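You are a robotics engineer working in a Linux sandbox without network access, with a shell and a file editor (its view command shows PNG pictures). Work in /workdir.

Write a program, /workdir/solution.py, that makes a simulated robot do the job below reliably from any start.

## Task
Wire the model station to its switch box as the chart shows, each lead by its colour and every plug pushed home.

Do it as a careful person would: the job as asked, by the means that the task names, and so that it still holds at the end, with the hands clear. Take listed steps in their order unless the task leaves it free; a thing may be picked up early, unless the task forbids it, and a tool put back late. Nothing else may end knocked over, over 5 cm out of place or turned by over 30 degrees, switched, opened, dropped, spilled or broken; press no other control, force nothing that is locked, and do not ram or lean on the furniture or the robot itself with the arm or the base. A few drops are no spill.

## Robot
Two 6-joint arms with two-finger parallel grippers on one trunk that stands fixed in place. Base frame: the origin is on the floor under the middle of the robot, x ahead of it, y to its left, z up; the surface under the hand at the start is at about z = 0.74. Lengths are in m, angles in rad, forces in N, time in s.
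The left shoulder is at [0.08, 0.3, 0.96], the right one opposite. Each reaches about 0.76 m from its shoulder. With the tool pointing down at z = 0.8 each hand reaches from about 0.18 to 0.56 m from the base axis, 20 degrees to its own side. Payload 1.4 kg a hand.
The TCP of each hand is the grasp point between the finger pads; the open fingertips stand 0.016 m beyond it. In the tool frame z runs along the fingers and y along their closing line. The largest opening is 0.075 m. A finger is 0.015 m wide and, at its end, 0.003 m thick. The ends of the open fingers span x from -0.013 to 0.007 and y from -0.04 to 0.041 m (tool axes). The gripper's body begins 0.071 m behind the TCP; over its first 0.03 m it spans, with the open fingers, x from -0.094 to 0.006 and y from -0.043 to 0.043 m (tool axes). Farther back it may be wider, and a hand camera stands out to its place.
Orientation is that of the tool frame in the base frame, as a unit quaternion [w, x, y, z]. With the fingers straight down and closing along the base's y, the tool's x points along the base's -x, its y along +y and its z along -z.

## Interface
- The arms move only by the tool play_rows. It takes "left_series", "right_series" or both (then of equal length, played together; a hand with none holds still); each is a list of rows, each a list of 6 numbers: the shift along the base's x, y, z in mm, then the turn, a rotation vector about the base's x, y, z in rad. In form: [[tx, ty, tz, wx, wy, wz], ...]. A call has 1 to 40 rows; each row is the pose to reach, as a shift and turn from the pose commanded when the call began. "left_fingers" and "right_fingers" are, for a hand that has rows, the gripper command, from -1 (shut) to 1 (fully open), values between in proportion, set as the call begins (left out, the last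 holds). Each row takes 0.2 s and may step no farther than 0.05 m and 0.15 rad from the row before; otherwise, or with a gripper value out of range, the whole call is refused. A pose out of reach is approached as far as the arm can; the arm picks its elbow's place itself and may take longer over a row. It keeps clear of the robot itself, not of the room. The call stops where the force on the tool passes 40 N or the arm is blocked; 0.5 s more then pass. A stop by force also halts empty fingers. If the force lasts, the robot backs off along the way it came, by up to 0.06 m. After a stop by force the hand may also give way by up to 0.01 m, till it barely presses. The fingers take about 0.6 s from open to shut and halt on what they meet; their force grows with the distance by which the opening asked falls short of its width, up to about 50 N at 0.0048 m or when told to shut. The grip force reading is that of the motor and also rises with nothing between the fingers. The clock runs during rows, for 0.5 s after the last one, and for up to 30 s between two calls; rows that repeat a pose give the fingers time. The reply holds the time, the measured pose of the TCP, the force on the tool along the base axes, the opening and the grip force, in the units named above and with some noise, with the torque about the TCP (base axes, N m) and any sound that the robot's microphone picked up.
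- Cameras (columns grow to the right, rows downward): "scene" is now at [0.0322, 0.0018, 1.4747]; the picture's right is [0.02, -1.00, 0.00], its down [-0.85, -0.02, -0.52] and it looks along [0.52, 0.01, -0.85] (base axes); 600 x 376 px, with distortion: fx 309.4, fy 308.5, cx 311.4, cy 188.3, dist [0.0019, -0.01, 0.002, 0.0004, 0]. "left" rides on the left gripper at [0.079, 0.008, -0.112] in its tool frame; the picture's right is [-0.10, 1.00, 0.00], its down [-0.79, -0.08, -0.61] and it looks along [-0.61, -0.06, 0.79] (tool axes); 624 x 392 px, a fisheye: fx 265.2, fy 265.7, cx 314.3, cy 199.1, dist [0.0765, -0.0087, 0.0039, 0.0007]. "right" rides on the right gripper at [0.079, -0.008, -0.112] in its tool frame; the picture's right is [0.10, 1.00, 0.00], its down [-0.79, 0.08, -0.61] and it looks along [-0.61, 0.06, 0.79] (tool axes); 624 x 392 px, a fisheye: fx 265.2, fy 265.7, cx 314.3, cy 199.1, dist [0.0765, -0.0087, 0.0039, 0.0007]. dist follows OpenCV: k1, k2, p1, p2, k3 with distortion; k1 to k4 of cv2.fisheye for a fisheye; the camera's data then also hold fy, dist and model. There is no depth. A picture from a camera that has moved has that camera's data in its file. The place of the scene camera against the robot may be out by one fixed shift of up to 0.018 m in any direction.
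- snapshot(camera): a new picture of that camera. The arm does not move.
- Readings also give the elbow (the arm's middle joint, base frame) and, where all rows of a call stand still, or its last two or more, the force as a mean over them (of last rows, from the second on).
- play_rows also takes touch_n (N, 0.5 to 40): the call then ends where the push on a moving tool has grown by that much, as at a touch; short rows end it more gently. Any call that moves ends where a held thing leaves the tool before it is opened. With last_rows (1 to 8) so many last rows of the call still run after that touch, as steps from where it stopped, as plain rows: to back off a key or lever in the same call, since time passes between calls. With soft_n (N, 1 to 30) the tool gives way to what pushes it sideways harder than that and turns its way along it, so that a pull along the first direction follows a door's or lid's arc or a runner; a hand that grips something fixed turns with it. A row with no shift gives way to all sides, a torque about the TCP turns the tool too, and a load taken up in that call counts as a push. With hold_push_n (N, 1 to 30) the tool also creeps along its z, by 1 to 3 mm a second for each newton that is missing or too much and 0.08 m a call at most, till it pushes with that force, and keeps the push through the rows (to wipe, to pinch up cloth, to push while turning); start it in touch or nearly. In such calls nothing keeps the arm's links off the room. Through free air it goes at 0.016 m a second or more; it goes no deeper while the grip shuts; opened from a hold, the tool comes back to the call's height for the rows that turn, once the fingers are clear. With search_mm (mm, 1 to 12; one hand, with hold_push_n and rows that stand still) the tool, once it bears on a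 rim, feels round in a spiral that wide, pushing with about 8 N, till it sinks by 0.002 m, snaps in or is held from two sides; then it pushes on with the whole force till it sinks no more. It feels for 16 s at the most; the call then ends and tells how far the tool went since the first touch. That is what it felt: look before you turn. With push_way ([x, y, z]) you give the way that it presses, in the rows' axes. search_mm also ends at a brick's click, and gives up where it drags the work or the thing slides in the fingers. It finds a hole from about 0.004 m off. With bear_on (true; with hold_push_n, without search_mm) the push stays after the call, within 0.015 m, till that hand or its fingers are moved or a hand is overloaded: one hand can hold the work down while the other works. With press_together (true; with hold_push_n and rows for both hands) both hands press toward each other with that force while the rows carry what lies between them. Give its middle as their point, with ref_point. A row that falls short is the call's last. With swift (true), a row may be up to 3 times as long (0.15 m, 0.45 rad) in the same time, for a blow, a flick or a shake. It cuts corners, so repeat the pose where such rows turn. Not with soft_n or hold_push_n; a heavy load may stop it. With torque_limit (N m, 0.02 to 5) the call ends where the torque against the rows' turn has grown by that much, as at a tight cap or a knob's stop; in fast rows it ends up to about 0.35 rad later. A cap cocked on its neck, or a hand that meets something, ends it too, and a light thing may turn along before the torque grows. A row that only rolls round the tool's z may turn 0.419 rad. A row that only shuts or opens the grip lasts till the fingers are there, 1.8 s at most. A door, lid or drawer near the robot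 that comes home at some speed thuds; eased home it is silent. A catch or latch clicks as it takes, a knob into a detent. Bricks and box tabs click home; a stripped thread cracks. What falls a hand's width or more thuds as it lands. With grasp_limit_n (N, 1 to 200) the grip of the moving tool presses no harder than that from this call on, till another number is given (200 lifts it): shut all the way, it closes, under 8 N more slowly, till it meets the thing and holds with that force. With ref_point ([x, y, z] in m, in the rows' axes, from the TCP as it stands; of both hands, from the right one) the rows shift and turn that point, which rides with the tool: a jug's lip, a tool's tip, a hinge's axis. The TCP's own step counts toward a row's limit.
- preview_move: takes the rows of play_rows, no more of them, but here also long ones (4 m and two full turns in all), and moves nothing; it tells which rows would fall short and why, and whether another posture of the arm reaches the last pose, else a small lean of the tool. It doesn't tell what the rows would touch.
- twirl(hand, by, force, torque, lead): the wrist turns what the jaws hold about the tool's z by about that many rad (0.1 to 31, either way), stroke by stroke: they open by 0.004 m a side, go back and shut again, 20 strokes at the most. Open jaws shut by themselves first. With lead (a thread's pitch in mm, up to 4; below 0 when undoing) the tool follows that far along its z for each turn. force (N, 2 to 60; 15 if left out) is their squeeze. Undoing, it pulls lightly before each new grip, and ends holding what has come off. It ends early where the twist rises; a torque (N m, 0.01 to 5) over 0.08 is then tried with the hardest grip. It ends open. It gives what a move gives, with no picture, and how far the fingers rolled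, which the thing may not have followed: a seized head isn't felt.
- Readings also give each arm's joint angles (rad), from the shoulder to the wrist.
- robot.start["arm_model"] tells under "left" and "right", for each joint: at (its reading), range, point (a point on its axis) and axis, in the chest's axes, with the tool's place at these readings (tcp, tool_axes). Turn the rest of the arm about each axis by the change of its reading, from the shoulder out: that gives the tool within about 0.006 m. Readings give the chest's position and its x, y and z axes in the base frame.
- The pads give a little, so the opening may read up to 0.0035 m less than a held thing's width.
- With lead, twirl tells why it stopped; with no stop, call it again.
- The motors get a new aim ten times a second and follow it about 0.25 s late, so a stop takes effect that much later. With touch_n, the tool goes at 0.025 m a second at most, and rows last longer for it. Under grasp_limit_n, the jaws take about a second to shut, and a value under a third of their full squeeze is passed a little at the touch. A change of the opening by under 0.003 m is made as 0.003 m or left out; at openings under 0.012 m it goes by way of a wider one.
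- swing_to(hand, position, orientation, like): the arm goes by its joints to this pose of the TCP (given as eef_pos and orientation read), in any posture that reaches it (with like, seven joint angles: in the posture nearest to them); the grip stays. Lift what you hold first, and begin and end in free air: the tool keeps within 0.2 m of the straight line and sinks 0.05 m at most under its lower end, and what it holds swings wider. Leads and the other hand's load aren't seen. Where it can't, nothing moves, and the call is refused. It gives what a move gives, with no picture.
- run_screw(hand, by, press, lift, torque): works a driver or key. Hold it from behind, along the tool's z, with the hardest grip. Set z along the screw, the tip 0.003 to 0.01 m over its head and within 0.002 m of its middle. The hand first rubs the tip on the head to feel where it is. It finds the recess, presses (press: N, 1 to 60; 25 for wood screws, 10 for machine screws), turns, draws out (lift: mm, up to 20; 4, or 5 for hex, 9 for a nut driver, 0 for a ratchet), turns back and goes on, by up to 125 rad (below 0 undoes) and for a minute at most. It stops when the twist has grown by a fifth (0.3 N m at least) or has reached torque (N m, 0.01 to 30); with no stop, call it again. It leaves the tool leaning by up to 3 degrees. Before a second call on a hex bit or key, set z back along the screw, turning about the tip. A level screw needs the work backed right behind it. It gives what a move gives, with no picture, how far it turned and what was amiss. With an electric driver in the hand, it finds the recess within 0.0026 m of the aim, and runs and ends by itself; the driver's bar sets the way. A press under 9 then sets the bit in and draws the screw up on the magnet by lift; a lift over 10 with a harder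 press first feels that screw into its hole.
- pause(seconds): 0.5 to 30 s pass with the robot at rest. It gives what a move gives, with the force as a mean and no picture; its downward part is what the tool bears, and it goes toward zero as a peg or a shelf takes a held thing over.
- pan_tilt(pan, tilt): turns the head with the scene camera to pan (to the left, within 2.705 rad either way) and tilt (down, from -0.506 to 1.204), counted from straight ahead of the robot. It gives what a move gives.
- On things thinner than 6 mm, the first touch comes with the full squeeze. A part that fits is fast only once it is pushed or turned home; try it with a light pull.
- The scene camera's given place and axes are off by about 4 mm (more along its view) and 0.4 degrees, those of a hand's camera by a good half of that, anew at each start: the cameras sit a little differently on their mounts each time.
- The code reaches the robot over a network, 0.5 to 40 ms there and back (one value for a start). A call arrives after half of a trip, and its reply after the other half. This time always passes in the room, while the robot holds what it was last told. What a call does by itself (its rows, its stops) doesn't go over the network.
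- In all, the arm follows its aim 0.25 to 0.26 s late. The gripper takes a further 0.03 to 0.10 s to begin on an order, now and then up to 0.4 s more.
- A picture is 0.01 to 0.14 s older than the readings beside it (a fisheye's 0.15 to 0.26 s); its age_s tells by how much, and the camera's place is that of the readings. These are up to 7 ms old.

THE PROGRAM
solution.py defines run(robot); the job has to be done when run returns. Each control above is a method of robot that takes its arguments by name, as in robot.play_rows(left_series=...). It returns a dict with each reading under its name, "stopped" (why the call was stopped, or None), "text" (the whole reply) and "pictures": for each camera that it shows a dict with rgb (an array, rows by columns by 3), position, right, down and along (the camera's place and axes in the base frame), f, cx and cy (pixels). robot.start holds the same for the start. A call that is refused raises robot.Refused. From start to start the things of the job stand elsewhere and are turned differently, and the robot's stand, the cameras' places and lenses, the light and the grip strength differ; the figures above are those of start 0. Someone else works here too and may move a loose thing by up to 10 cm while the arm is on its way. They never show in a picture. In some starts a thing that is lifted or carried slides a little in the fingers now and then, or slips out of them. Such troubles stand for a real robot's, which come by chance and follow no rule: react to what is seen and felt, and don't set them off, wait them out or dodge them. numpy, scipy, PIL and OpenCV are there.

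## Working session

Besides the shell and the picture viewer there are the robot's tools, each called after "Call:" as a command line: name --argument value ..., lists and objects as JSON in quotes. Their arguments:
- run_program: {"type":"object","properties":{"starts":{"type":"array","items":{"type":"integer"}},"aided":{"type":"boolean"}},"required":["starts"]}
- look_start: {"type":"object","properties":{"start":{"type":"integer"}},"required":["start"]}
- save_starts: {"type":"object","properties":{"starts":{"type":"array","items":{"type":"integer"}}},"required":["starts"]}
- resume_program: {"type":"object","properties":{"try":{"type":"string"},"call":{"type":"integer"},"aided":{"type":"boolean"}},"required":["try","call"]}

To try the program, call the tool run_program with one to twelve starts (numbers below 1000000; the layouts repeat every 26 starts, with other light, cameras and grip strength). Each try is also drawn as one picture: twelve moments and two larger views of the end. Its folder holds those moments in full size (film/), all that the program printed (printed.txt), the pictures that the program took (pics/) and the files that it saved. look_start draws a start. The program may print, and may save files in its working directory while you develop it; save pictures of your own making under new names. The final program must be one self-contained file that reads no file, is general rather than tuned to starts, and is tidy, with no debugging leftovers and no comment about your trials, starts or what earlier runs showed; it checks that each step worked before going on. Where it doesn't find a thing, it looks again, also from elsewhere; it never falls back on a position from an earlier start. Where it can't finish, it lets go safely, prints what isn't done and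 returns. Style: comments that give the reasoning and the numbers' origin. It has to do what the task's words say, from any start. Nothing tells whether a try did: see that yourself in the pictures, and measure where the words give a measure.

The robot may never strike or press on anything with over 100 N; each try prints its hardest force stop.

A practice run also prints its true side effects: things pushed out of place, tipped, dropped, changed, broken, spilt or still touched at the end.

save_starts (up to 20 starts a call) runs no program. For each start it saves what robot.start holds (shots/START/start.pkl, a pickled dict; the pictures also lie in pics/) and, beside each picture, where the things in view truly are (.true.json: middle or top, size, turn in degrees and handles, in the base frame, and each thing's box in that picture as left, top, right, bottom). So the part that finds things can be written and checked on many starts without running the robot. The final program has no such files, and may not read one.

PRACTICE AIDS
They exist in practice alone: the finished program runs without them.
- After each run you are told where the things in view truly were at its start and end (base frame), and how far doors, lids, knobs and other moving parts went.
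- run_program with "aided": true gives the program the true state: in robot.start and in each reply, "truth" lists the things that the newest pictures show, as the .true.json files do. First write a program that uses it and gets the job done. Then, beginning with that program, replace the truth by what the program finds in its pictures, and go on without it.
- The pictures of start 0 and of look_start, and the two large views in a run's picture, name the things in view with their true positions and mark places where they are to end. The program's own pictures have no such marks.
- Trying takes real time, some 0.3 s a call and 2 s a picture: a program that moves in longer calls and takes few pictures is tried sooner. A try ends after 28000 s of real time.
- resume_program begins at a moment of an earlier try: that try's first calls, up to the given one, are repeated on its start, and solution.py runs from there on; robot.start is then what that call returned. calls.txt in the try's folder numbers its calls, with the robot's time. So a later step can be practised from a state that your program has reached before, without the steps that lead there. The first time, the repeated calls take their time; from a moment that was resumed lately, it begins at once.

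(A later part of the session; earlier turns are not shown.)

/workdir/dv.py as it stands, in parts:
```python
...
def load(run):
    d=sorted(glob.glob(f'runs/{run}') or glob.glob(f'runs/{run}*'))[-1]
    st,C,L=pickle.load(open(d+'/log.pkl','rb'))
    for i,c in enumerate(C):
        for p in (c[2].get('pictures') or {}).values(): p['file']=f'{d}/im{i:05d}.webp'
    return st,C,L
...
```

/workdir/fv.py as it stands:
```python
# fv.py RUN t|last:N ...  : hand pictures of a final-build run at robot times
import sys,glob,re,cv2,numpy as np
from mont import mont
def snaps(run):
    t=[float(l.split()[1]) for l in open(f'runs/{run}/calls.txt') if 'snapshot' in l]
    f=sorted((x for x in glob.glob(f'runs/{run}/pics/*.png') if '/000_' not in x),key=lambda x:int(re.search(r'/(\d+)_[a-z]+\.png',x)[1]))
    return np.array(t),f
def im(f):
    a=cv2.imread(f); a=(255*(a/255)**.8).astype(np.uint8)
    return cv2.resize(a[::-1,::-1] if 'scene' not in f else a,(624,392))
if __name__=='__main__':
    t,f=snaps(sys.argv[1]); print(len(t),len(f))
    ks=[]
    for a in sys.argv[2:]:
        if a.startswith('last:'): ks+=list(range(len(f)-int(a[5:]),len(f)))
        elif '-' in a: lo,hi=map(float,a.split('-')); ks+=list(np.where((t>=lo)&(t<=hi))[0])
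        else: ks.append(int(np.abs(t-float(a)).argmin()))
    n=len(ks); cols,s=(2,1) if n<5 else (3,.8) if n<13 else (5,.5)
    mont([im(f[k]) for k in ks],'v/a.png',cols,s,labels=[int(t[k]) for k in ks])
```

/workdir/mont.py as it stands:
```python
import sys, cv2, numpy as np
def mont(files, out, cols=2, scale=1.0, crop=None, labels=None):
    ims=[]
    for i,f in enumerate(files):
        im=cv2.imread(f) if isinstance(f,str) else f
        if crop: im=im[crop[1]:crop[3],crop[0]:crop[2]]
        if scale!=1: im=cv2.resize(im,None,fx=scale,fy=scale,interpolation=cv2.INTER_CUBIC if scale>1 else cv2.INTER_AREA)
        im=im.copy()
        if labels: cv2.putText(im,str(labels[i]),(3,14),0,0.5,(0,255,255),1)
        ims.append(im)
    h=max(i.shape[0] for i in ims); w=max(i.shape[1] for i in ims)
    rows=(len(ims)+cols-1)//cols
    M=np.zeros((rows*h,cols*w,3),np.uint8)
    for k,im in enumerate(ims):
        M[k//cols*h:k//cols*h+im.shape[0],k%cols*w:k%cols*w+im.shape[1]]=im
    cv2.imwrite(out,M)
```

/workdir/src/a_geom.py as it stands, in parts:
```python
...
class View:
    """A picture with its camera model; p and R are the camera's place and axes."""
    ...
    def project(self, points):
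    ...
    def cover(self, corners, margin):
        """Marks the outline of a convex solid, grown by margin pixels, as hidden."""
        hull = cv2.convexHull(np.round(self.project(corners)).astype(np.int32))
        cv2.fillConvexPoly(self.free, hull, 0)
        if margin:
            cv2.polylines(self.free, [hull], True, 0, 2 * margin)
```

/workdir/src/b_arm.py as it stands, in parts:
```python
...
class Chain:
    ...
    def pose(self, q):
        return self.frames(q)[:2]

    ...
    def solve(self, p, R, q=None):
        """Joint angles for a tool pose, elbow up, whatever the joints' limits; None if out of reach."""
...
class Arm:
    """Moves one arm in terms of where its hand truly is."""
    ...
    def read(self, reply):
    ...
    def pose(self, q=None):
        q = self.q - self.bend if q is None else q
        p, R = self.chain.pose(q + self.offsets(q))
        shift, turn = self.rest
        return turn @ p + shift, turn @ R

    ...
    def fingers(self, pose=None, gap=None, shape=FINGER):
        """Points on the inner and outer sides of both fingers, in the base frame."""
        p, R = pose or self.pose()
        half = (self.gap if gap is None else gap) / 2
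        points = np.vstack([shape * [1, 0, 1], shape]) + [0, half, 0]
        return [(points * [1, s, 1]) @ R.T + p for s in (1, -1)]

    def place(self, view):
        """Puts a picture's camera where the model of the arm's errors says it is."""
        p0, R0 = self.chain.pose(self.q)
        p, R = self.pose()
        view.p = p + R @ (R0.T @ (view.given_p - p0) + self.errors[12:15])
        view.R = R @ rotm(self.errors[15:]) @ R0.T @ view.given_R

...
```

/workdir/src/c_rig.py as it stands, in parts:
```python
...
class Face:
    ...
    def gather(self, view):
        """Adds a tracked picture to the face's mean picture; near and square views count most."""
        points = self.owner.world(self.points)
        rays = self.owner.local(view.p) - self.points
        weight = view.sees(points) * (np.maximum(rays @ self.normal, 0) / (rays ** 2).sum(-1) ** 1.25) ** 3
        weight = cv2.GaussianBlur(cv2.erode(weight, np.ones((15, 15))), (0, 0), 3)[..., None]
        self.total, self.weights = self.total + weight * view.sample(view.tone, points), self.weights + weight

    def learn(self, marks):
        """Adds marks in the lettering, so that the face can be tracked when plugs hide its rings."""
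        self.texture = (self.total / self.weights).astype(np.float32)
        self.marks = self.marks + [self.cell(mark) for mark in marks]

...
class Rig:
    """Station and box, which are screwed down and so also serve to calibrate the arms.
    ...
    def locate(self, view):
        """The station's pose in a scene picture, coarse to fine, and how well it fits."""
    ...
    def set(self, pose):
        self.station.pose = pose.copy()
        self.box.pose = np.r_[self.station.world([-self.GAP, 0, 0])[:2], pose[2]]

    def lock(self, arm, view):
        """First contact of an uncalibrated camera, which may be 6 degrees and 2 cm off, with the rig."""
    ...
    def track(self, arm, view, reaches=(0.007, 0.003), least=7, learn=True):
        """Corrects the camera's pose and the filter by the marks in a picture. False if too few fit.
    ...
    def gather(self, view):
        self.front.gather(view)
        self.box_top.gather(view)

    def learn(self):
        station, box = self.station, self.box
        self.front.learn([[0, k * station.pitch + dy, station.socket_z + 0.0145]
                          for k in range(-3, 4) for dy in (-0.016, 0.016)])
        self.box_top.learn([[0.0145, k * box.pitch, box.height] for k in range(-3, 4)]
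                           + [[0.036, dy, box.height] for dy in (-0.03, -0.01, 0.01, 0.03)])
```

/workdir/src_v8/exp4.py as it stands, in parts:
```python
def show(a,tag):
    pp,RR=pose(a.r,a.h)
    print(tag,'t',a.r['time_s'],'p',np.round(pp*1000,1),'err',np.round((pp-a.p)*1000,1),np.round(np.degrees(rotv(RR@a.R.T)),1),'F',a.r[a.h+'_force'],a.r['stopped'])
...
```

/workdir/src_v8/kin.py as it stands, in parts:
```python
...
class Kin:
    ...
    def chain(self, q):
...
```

View /workdir/v/a.png

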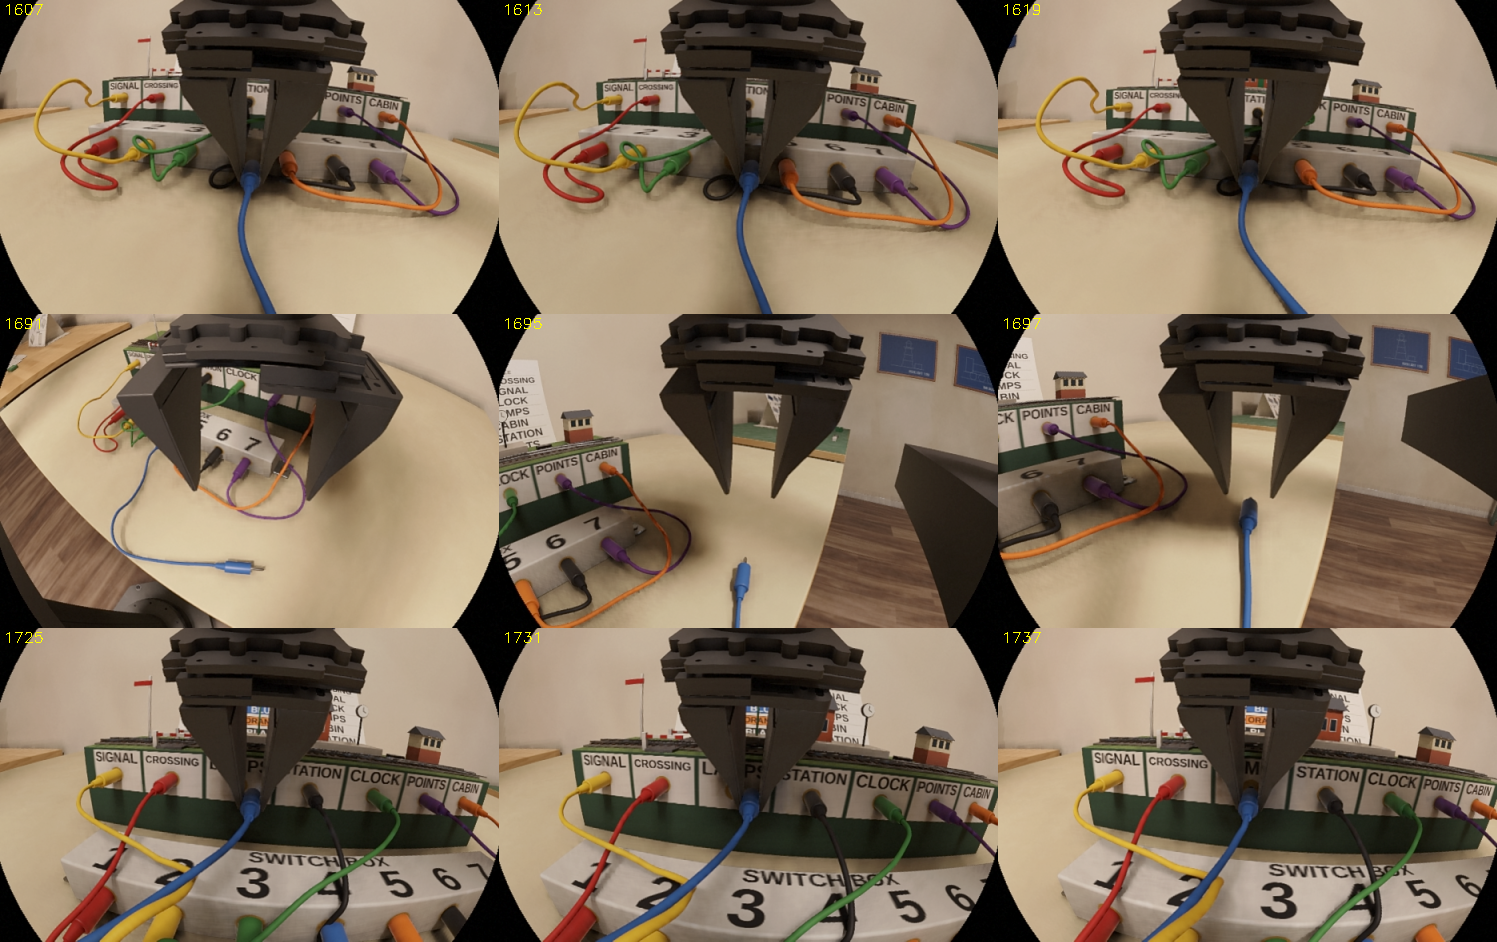

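```bash
cd /workdir; cat > fz.py <<'E'
# fz.py RUN x y z times... : zoom on a point
import json
from fv import *
exec(open('src/a_geom.py').read())
t,f=snaps(sys.argv[1]); P=np.array(sys.argv[2:5],float); ims=[];labs=[]
ks=[]
for a in sys.argv[5:]:
    ks+=list(range(len(f)-int(a[5:]),len(f))) if a.startswith('last') else [int(np.abs(t-float(a)).argmin())]
for k in ks:
    a=cv2.imread(f[k]); d=json.load(open(f[k][:-3]+'json')); d['rgb']=a
    u,v=View(d).project(P)
    c=cv2.getRectSubPix(a,(130,100),(float(np.clip(u,0,620)),float(np.clip(v,0,390))))[::-1,::-1]
    ims.append(cv2.resize((255*(c/255)**.7).astype(np.uint8),None,fx=3,fy=3,interpolation=cv2.INTER_CUBIC)); labs.append(int(t[k]))
mont(ims,'v/b.png',4,1,labels=labs)
E
python fz.py 024_start176 0.41 -0.05 0.758 1725 1731 last:6; python fv.py 024_start176 280-480
```

```text
143 143
```

View /workdir/v/b.png

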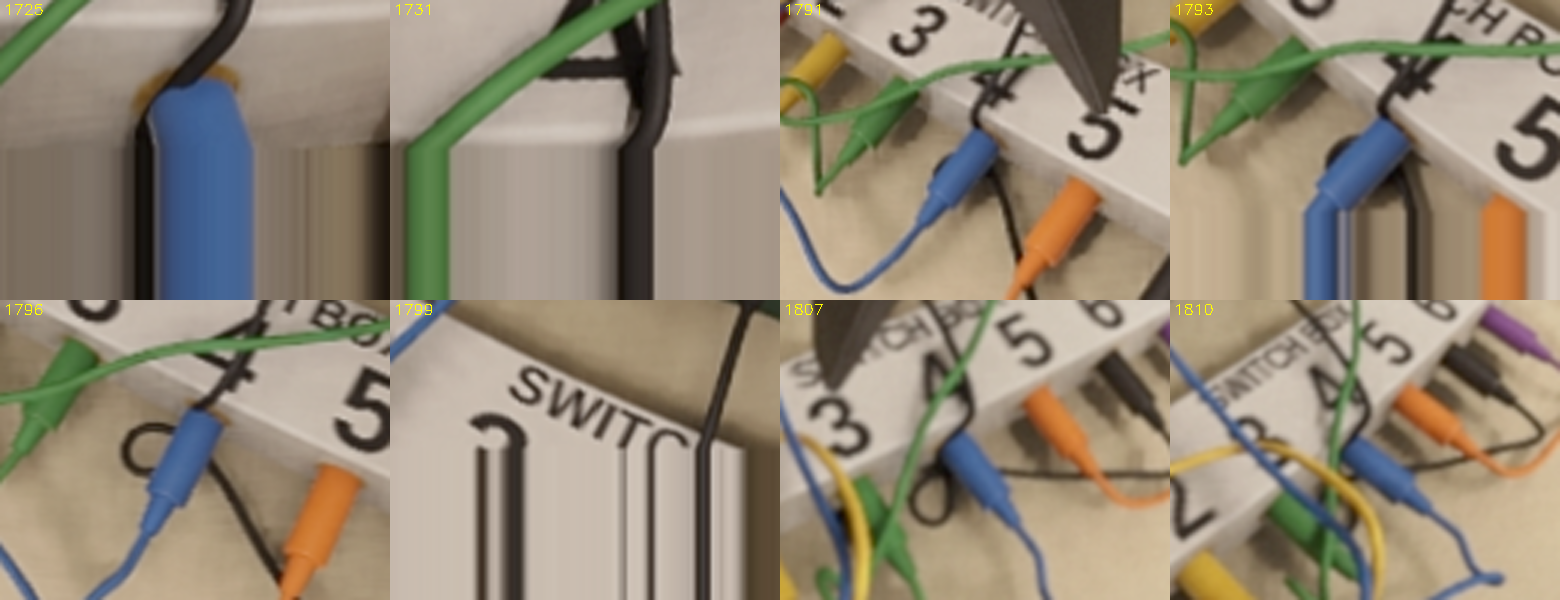

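View /workdir/v/a.png

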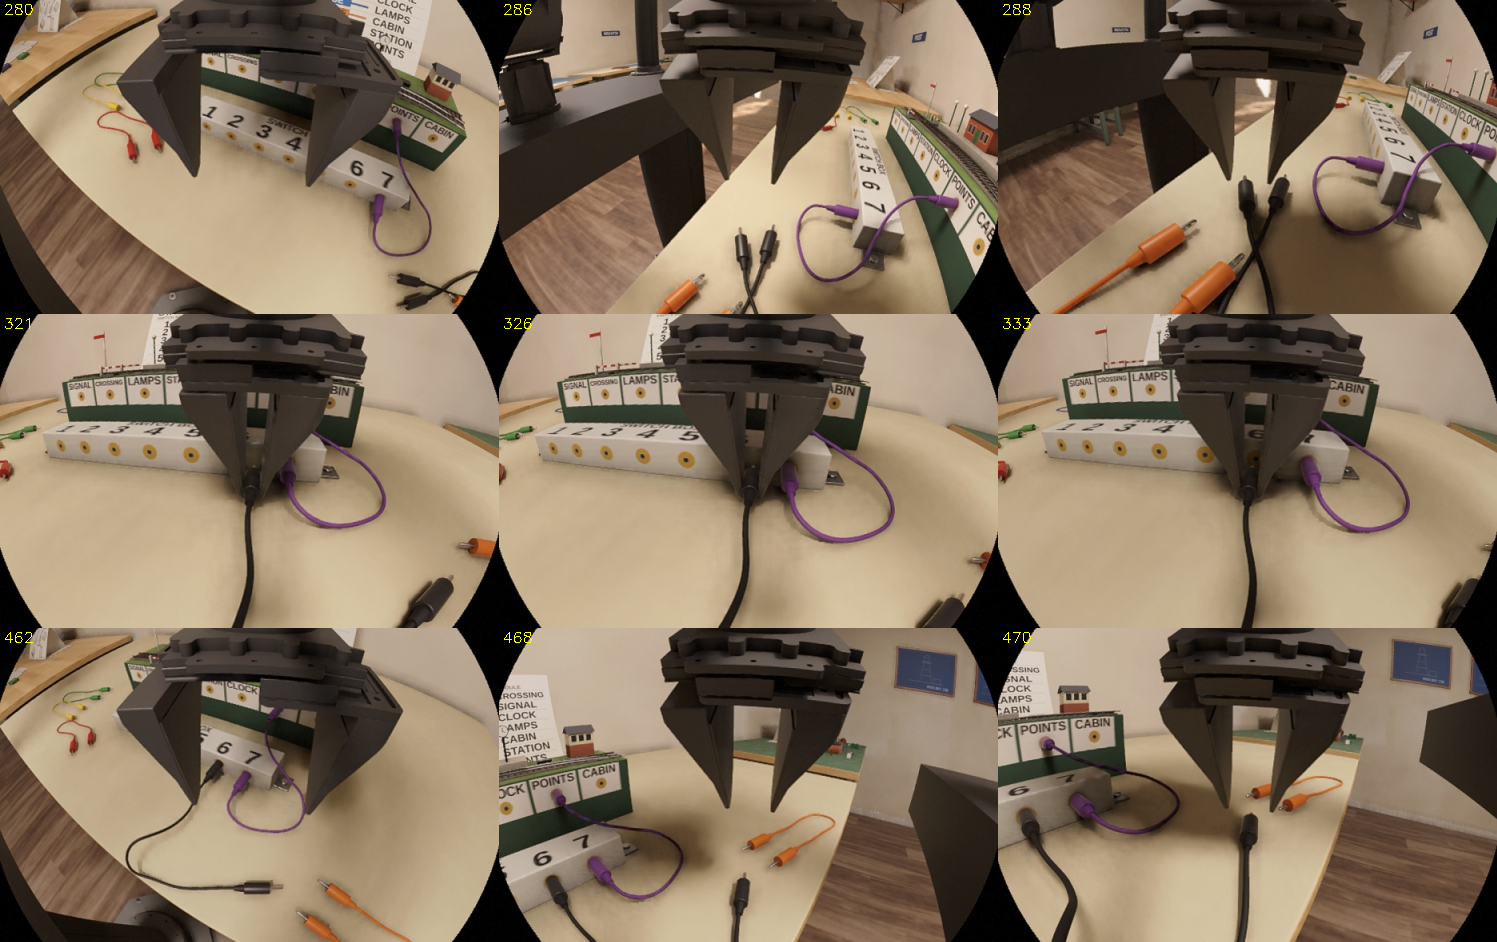

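```bash
cd /workdir; cat > t112.py <<'E'
# insertion durations from calls.txt + pics json
from fv import *
import json
for d in sorted(glob.glob(f'runs/{sys.argv[1]}_start*')):
    run=d.split('/')[1]; t,f=snaps(run)
    L=[l.split() for l in open(d+'/calls.txt')]; idx=[i for i,l in enumerate(L) if l[3]=='snapshot']
    P=[np.array(json.load(open(x[:-3]+'json'))['position']) for x in f]
    out=[]
    for k in range(2,min(len(idx),len(P))-1):
        if idx[k-1]-idx[k-2]==6 and idx[k]-idx[k-1]==6:
            n=idx[k+1]-idx[k]
            out.append(str(n)+(f'@{int(t[k])}' if n>45 else ''))
    print(run,' '.join(out))
E
python t112.py 024; python t112.py 023; python t112.py 022
```

```text
024_start159 15 16 94@537 16 16 14 14 16 14 36 15 16 17 14
024_start162 15 14 15 15 16 16 16 15 15 15 15 14 15 16
024_start164 37 18 16 16 30 16 25 14 50@955 16 31 14 29 29
024_start166 16 14 15 14 41 16 14 14 15 16 15 24 16 17
024_start169 16 14 16 15 14 15 26 16 15 16 15 15 16 16
024_start172 15 14 27 31 14 15 14 14 47@919 15 28 16 150@1292 33 16
024_start175 26 15 30 16 30 16 27 15 30 16 148@1071 15 15 16 15
024_start176 15 14 105@333 14 46@566 16 26 16 36 16 160@1067 16 14 33 36
024_start177 15 14 16 15 16 17 14 25 16 14 16 24 31 17
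024_start178 16 14 15 15 18 18 15 16 14 16 14 25 16 17
024_start179 16 25 16 14 15 15 16 15 14 17 15 24 14 16
024_start181 14 16 15 15 16 15 15 14 14 16 15 14 24 17
023_start131 14 16 16 29 14 28 17 25 14 14 14 15 15 28
023_start132 36 16 15 15 17 16 15 14 16 15 27 15 16 16
023_start134 14 15 16 16 14 15 15 16 17 14 16 24 14 16
023_start137 24 16 15 15 15 17 16 15 14 14 14 14 15 16
023_start139 14 16 16 30 14 33 14 14 15 16 14 17 30 15
023_start141 14 15 16 15 36 15 16 18 14 14 14 14 14 15
023_start142 16 14 14 16 14 15 14 16 14 14 15 14 14 17
023_start143 14 16 16 16 15 15 14 16 15 16 14 14 16 16
023_start144 15 15 14 14 14 16 16 17 14 14 14 15 31 16
023_start145 15 28 16 14 14 17 16 14 16 15 14 14 15 17
023_start148 14 16 15 14 17 16 16 15 15 15 15 16 15 16
023_start151 15 15 14 16 16 17 49@722 15 15 14 14 15 16 15
022_start104 15 15 14 16 15 16 15 15 16 15 16 14 15 15
022_start107 16 16 15 16 16 15 16 16 14 14 14 16 24 14
022_start109 14 16 15 26 16 15 17 15 16 16 15 14 16 15
022_start110 15 14 14 15 16 16 14 16 15 14 15 16 14 26
022_start112 27 14 16 16 14 17 15 14 14 15 14 14 14 15
022_start114 15 14 16 14 16 15 14 16 27 14 16 15 36 16
022_start120 26 14 16 14 15 16 16 14 26 17 34 14 37 19
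022_start121 16 14 16 16 14 17 14 14 14 16 15 16 15 17
022_start123 35 15 15 118@444 58@634 24 77@836 18 15 26 104@1262 15 34 16 14 15
022_start127 28 16 14 46@448 15 15 15 15 16 15 14 24 14 15
022_start128 14 16 15 15 15 16 14 14 16 16 16 14 15 17
022_start129 16 14 14 16 14 16 14 15 14 15 15 16 14 15
```

```bash
cd /workdir; cat > fh.py <<'E'
# fh.py RUN:t ... : the three insertion pictures ending at time t, zoomed on the fingers
from fv import *
ims=[];labs=[]
for a in sys.argv[1:]:
    run,tt=a.split(':'); run=run.replace('_','_start'); t,f=snaps(run); k=int(np.abs(t-float(tt)).argmin())
    for j in (k-1,k):
        c=im(f[j])[130:270,235:385]
        ims.append(cv2.resize((255*(c/255)**.75).astype(np.uint8),None,fx=2.6,fy=2.6,interpolation=cv2.INTER_CUBIC)); labs.append(f'{run[9:]}:{int(t[j])}')
mont(ims,'v/b.png',4,1,labels=labs)
E
python fh.py 024_175:1071 024_176:1067 024_176:333 024_172:1292 024_176:566 024_164:955
```

```text
(no output)
```

View /workdir/v/b.png

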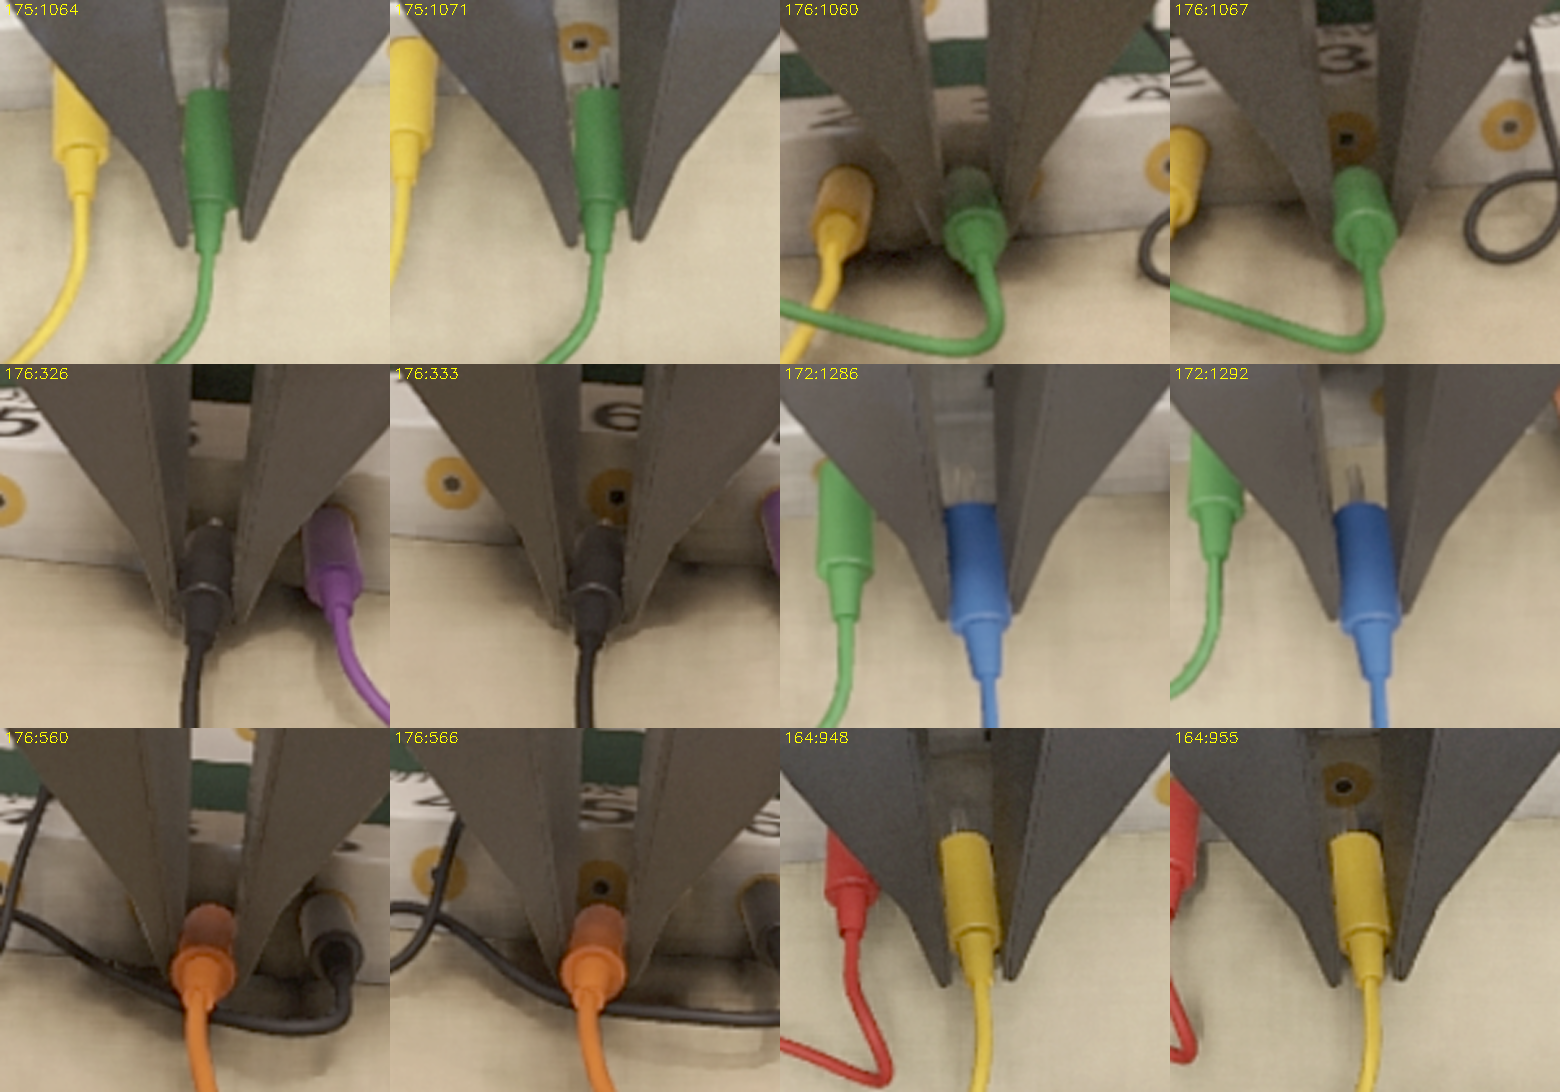

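Call:
save_starts --starts '[175,172,176,164]'

```text
shots/175: start.pkl, pics/000_scene.true.json, pics/000_right.true.json, pics/000_left.true.json
shots/172: start.pkl, pics/000_scene.true.json, pics/000_right.true.json, pics/000_left.true.json
shots/176: start.pkl, pics/000_scene.true.json, pics/000_right.true.json, pics/000_left.true.json
shots/164: start.pkl, pics/000_scene.true.json, pics/000_right.true.json, pics/000_left.true.json
```

```bash
cd /workdir; cat dv.py | head -70
```

```text
import pickle,time,sys,json,glob
from mont import *
for f in ('a_geom','b_arm','c_rig','d_plug','e_job'): exec(open(f'src/{f}.py').read())
exec(open('devlib.py').read())
np.set_printoptions(precision=4,suppress=True,linewidth=200)
def load(run):
    d=sorted(glob.glob(f'runs/{run}') or glob.glob(f'runs/{run}*'))[-1]
    st,C,L=pickle.load(open(d+'/log.pkl','rb'))
    for i,c in enumerate(C):
        for p in (c[2].get('pictures') or {}).values(): p['file']=f'{d}/im{i:05d}.webp'
    return st,C,L
def picture(C,i):
    (c,p),=C[i][2]['pictures'].items()
    return {**p,'rgb':cv2.imread(p['file'])[...,::-1] if p['rgb'] is None else cv2.imdecode(p['rgb'],1)}
def logview(C,l):
    v=View(picture(C,l[3])); v.p,v.R=l[4],l[5]; v.table=l[8]; v.tag=l[1]; v.hand=l[6]; v.gap=l[7]; v.truth=l[9]; v.state=l[10]
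    p,R=v.hand
    for sg in (1,-1): v.cover(((np.vstack([FINGER*[1,0,1],FINGER])+[0,v.gap/2,0])*[1,sg,1])@R.T+p,2)
    v.free[int(0.74*len(v.free)):,125:499]=0
    sort_colours(v,v.table); v.call=l[3]; return v
def zoom(view,pt,s=6,h=30,pts=(),w=None,gamma=.7):
    w=w or h
    c=np.round(view.project(pt)).astype(int)-[w,h]
    im=cv2.copyMakeBorder((255*(view.rgb[...,::-1]/255)**gamma).astype(np.uint8),400,400,400,400,0)
    c=np.clip(c,-390,[600,380])
    im=cv2.resize(im[c[1]+400:c[1]+400+2*h,c[0]+400:c[0]+400+2*w],None,fx=s,fy=s,interpolation=cv2.INTER_CUBIC)
    for e in pts: cv2.circle(im,tuple(np.round((view.project(e)-c+.5)*s-.5).astype(int)),2,(0,255,255),-1)
    return im[::-1,::-1].copy() if view.fisheye else im

COLOURS=['red','yellow','green','blue','orange','black','purple']
def colour_map(v,c): return v.maps[c]
def false(v):
    pal={'red':(255,0,0),'yellow':(255,255,0),'green':(0,200,0),'blue':(0,60,255),'orange':(255,128,0),'purple':(200,0,255),'black':(0,0,0)}
    out=np.full(v.rgb.shape,200.,np.float32)
    for c,p in pal.items(): out+=v.maps[c][...,None]*(np.array(p)-out)
    return out
def job_at(run,call=1e9):
    st,C,L=load(run)
    g=globals(); exec(open('src/e_job.py').read(),g); g.setdefault('NOTE',lambda *a:None)
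    class R_: start=st
    j=g['Job'](R_); j.rig=Rig(j.arms); j.rig.state=[l for l in L if l[0]=='view' and l[3]<=call][-1][10]
    return j,C,L
def replay(run,call):
    """job with litter and loose plugs as at that call"""
    import re
    j,C,L=job_at(run,call)
    for s in open(sorted(glob.glob(f'runs/{run}'))[-1]+'/dev.txt'):
        m=re.match(r'(\d+) (grip \((\w+) (\d)\)|eased)',s)
        if m and int(m[1])<=call:
            if m[3]: pl=(m[3],int(m[4]))
            else: j.seated.add(pl)
    import os
    f=f'/tmp/rp_{run}_{call}.pkl'
    if os.path.exists(f):
        j.litter,j.loose,j.handled=pickle.load(open(f,'rb')); return j,C,L
    for l in L:
        if l[0]=='view' and l[3]<=call and l[7]>.06:
            v=logview(C,l); j.overlook=lambda *a,**k:v
            d=v.hand[1]@np.array([-np.sin(rad(15)),0,np.cos(rad(15))]); j.handled+=1
            j.survey(v.p+d*(LYING-v.p[2])/d[2])
    del j.overlook
    pickle.dump((j.litter,j.loose,j.handled),open(f,'wb'))
    return j,C,L
```

```bash
cd /workdir; cat > fr.py <<'E'
# offline replay of the tracking for a final-build run (needs shots/START/start.pkl)
from dv import *
from fv import snaps
def replay_final(run,until=1e9,show=None):
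    st=pickle.load(open(f'shots/{run.split("start")[1]}/start.pkl','rb'))
    class R_: start=st
    arms=[Arm(R_,'left'),Arm(R_,'right')]; rig=Rig(arms)
    mount={}
    for a in arms:
        v=View(st['pictures'][a.side]); p,R=a.chain.pose(a.q); mount[a.side]=(R.T@(v.p-p),R.T@v.R)
    t,f=snaps(run)
    L=[l.split() for l in open(f'runs/{run}/calls.txt')]; idx=[i for i,l in enumerate(L) if l[3]=='snapshot']
    good={'left':0,'right':0}; learned=False; out=[]
    for k,x in enumerate(f):
        if t[k]>until: break
        d=json.load(open(x[:-3]+'json')); d['rgb']=cv2.imread(x)[...,::-1]; v=View(d)
        side=x.split('_')[-1][:-4]
        if side=='scene': rig.set(rig.locate(v)[0]); continue
        a=arms[side=='right']; mp,mR=mount[side]; R=v.R@mR.T; q=a.chain.solve(v.p-R@mp,R)
        if q is None: continue
        a.q=q; d6=lambda j: 0<j<len(idx) and idx[j]-idx[j-1]==6
        touch=d6(k) and d6(k+1); a.gap=0.011 if d6(k) or d6(k+1) else 0.028 if v.p[2]<0.93 or not learned else 0.075
        a.place(v)
        for fg in a.fingers(): v.cover(fg,2)
        v.free[int(.74*392):,125:499]=0
        before=a.pose()[0]; rest=a.rest; v.p0,v.R0=v.p,v.R
        ok=(rig.track(a,v,learn=not touch) if good[side] else rig.lock(a,v))
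        v.ok,v.t,v.arm,v.state=ok,t[k],a,rig.state; out.append(v)
        if show and show[0]<=t[k]<=show[1]: print(int(t[k]),side,'T'*touch,ok,getattr(v,'fit',None),np.round((a.pose()[0]-before)*1000,1),np.round(a.pose()[0],4),np.round(rig.box.pose,4))
        if touch: a.rest=rest
        if ok and not learned:
            good[side]+=1; rig.gather(v)
            if good['right']==6: rig.learn(); learned=True
    return rig,out
if __name__=='__main__':
    replay_final(sys.argv[1],float(sys.argv[3]),(float(sys.argv[2]),float(sys.argv[3])))
E
python fr.py 024_start175 900 1080; echo; python fr.py 024_start172 1200 1300; echo;  python fr.py 024_start176 270 340
```

```text
959 left  True (24, 24, 0.1424858413425953) [-0.3 -1.   0.6] [0.4006 0.2164 0.8642] [ 0.317  -0.0615 -0.0429]
963 left  True (23, 24, 0.14937862065325602) [0.6 0.5 0.3] [0.3704 0.1502 0.8433] [ 0.317  -0.0617 -0.0429]
965 left  True (13, 13, 0.16901265801133092) [0.6 0.1 0.2] [0.3706 0.1496 0.7807] [ 0.317  -0.0619 -0.0429]
981 left  True (24, 26, 0.17366469361711456) [-0.6 -0.5  0.1] [0.3807 0.1057 0.8085] [ 0.317  -0.0619 -0.043 ]
987 left T True (25, 25, 0.11122405358564176) [-1.9 -0.6 -0.1] [0.3932 0.1042 0.8064] [ 0.317  -0.0619 -0.043 ]
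993 left  True (25, 26, 0.1532053073965211) [-0.4 -0.8  0.1] [0.387  0.1199 0.8068] [ 0.317  -0.0619 -0.0429]
1021 left  True (18, 19, 0.15166440300198025) [-0.1 -0.2 -0.6] [0.3111 0.1945 0.8652] [ 0.3169 -0.0619 -0.0428]
1027 left  False None [0. 0. 0.] [0.3601 0.2519 0.8443] [ 0.3169 -0.0619 -0.0428]
1029 left  False None [0. 0. 0.] [0.3585 0.2524 0.7787] [ 0.3169 -0.0619 -0.0428]
1058 left  True (7, 7, 0.09823359274441708) [1.1 1.3 0. ] [ 0.2717 -0.0016  0.7675] [ 0.317  -0.0619 -0.0429]
1064 left T True (9, 10, 0.22616506475027268) [-4.2 -0.1  0.2] [ 0.2791 -0.0046  0.7682] [ 0.317  -0.0619 -0.0429]
1071 left  True (7, 7, 0.17906584765316097) [ 0.  -0.2 -0.1] [ 0.2728 -0.0187  0.7684] [ 0.317  -0.062  -0.0431]

1205 left  True (26, 26, 0.18299472801571443) [-0.5 -0.8  0.3] [ 0.3846 -0.0009  0.809 ] [0.3154 0.0601 0.0427]
1235 left  False None [0. 0. 0.] [0.5552 0.4186 0.8684] [0.3154 0.0601 0.0427]
1239 left  False None [0. 0. 0.] [0.5292 0.4062 0.8426] [0.3154 0.0601 0.0427]
1240 left  False None [0. 0. 0.] [0.5322 0.4052 0.7819] [0.3154 0.0601 0.0427]
1281 left  True (7, 7, 0.21739712043638473) [-0.3  0.9 -0.5] [0.2652 0.0752 0.7697] [0.3154 0.0601 0.0426]
1286 left T True (7, 7, 0.1125213212508683) [-1.9 -1.  -0.1] [0.2876 0.073  0.7674] [0.3154 0.0601 0.0426]
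1292 left  True (7, 7, 0.11644419656401797) [-0.   1.9 -0. ] [0.2768 0.0691 0.7608] [0.3154 0.0601 0.0428]

273 right  True (26, 26, 0.15711724468262578) [ 0.5 -0.6 -0.4] [ 0.4584 -0.3575  0.8663] [ 0.4211 -0.0594 -0.0331]
276 right  True (36, 36, 0.21608895960271102) [-0.4 -0.  -0. ] [ 0.4546 -0.1747  0.8587] [ 0.4211 -0.0594 -0.033 ]
280 right  True (20, 20, 0.18777866217255404) [-0.9  0.1 -0.6] [ 0.3267 -0.05    0.8653] [ 0.4212 -0.0592 -0.0329]
286 right  True (35, 35, 0.13092996900327353) [ 1.2  0.4 -0.3] [ 0.3162 -0.2693  0.8459] [ 0.4211 -0.0596 -0.0332]
288 right  True (23, 23, 0.10145571242840758) [-0.1 -0.1  0. ] [ 0.3143 -0.2698  0.7811] [ 0.421  -0.0597 -0.0334]
321 right  True (19, 19, 0.1999842629687158) [-0.4  0.   0.1] [ 0.3693 -0.1574  0.7713] [ 0.421  -0.0596 -0.0333]
326 right T True (22, 22, 0.3786760057565761) [-1.9  1.4 -0.9] [ 0.3838 -0.1574  0.7696] [ 0.421  -0.0596 -0.0333]
333 right  True (17, 17, 0.2603873121888252) [-0.1  0.2 -0.1] [ 0.3797 -0.1401  0.7653] [ 0.4211 -0.0595 -0.0333]
```

```bash
cd /workdir; python fv.py 024_start181 1040-1400
```

```text
164 164
```

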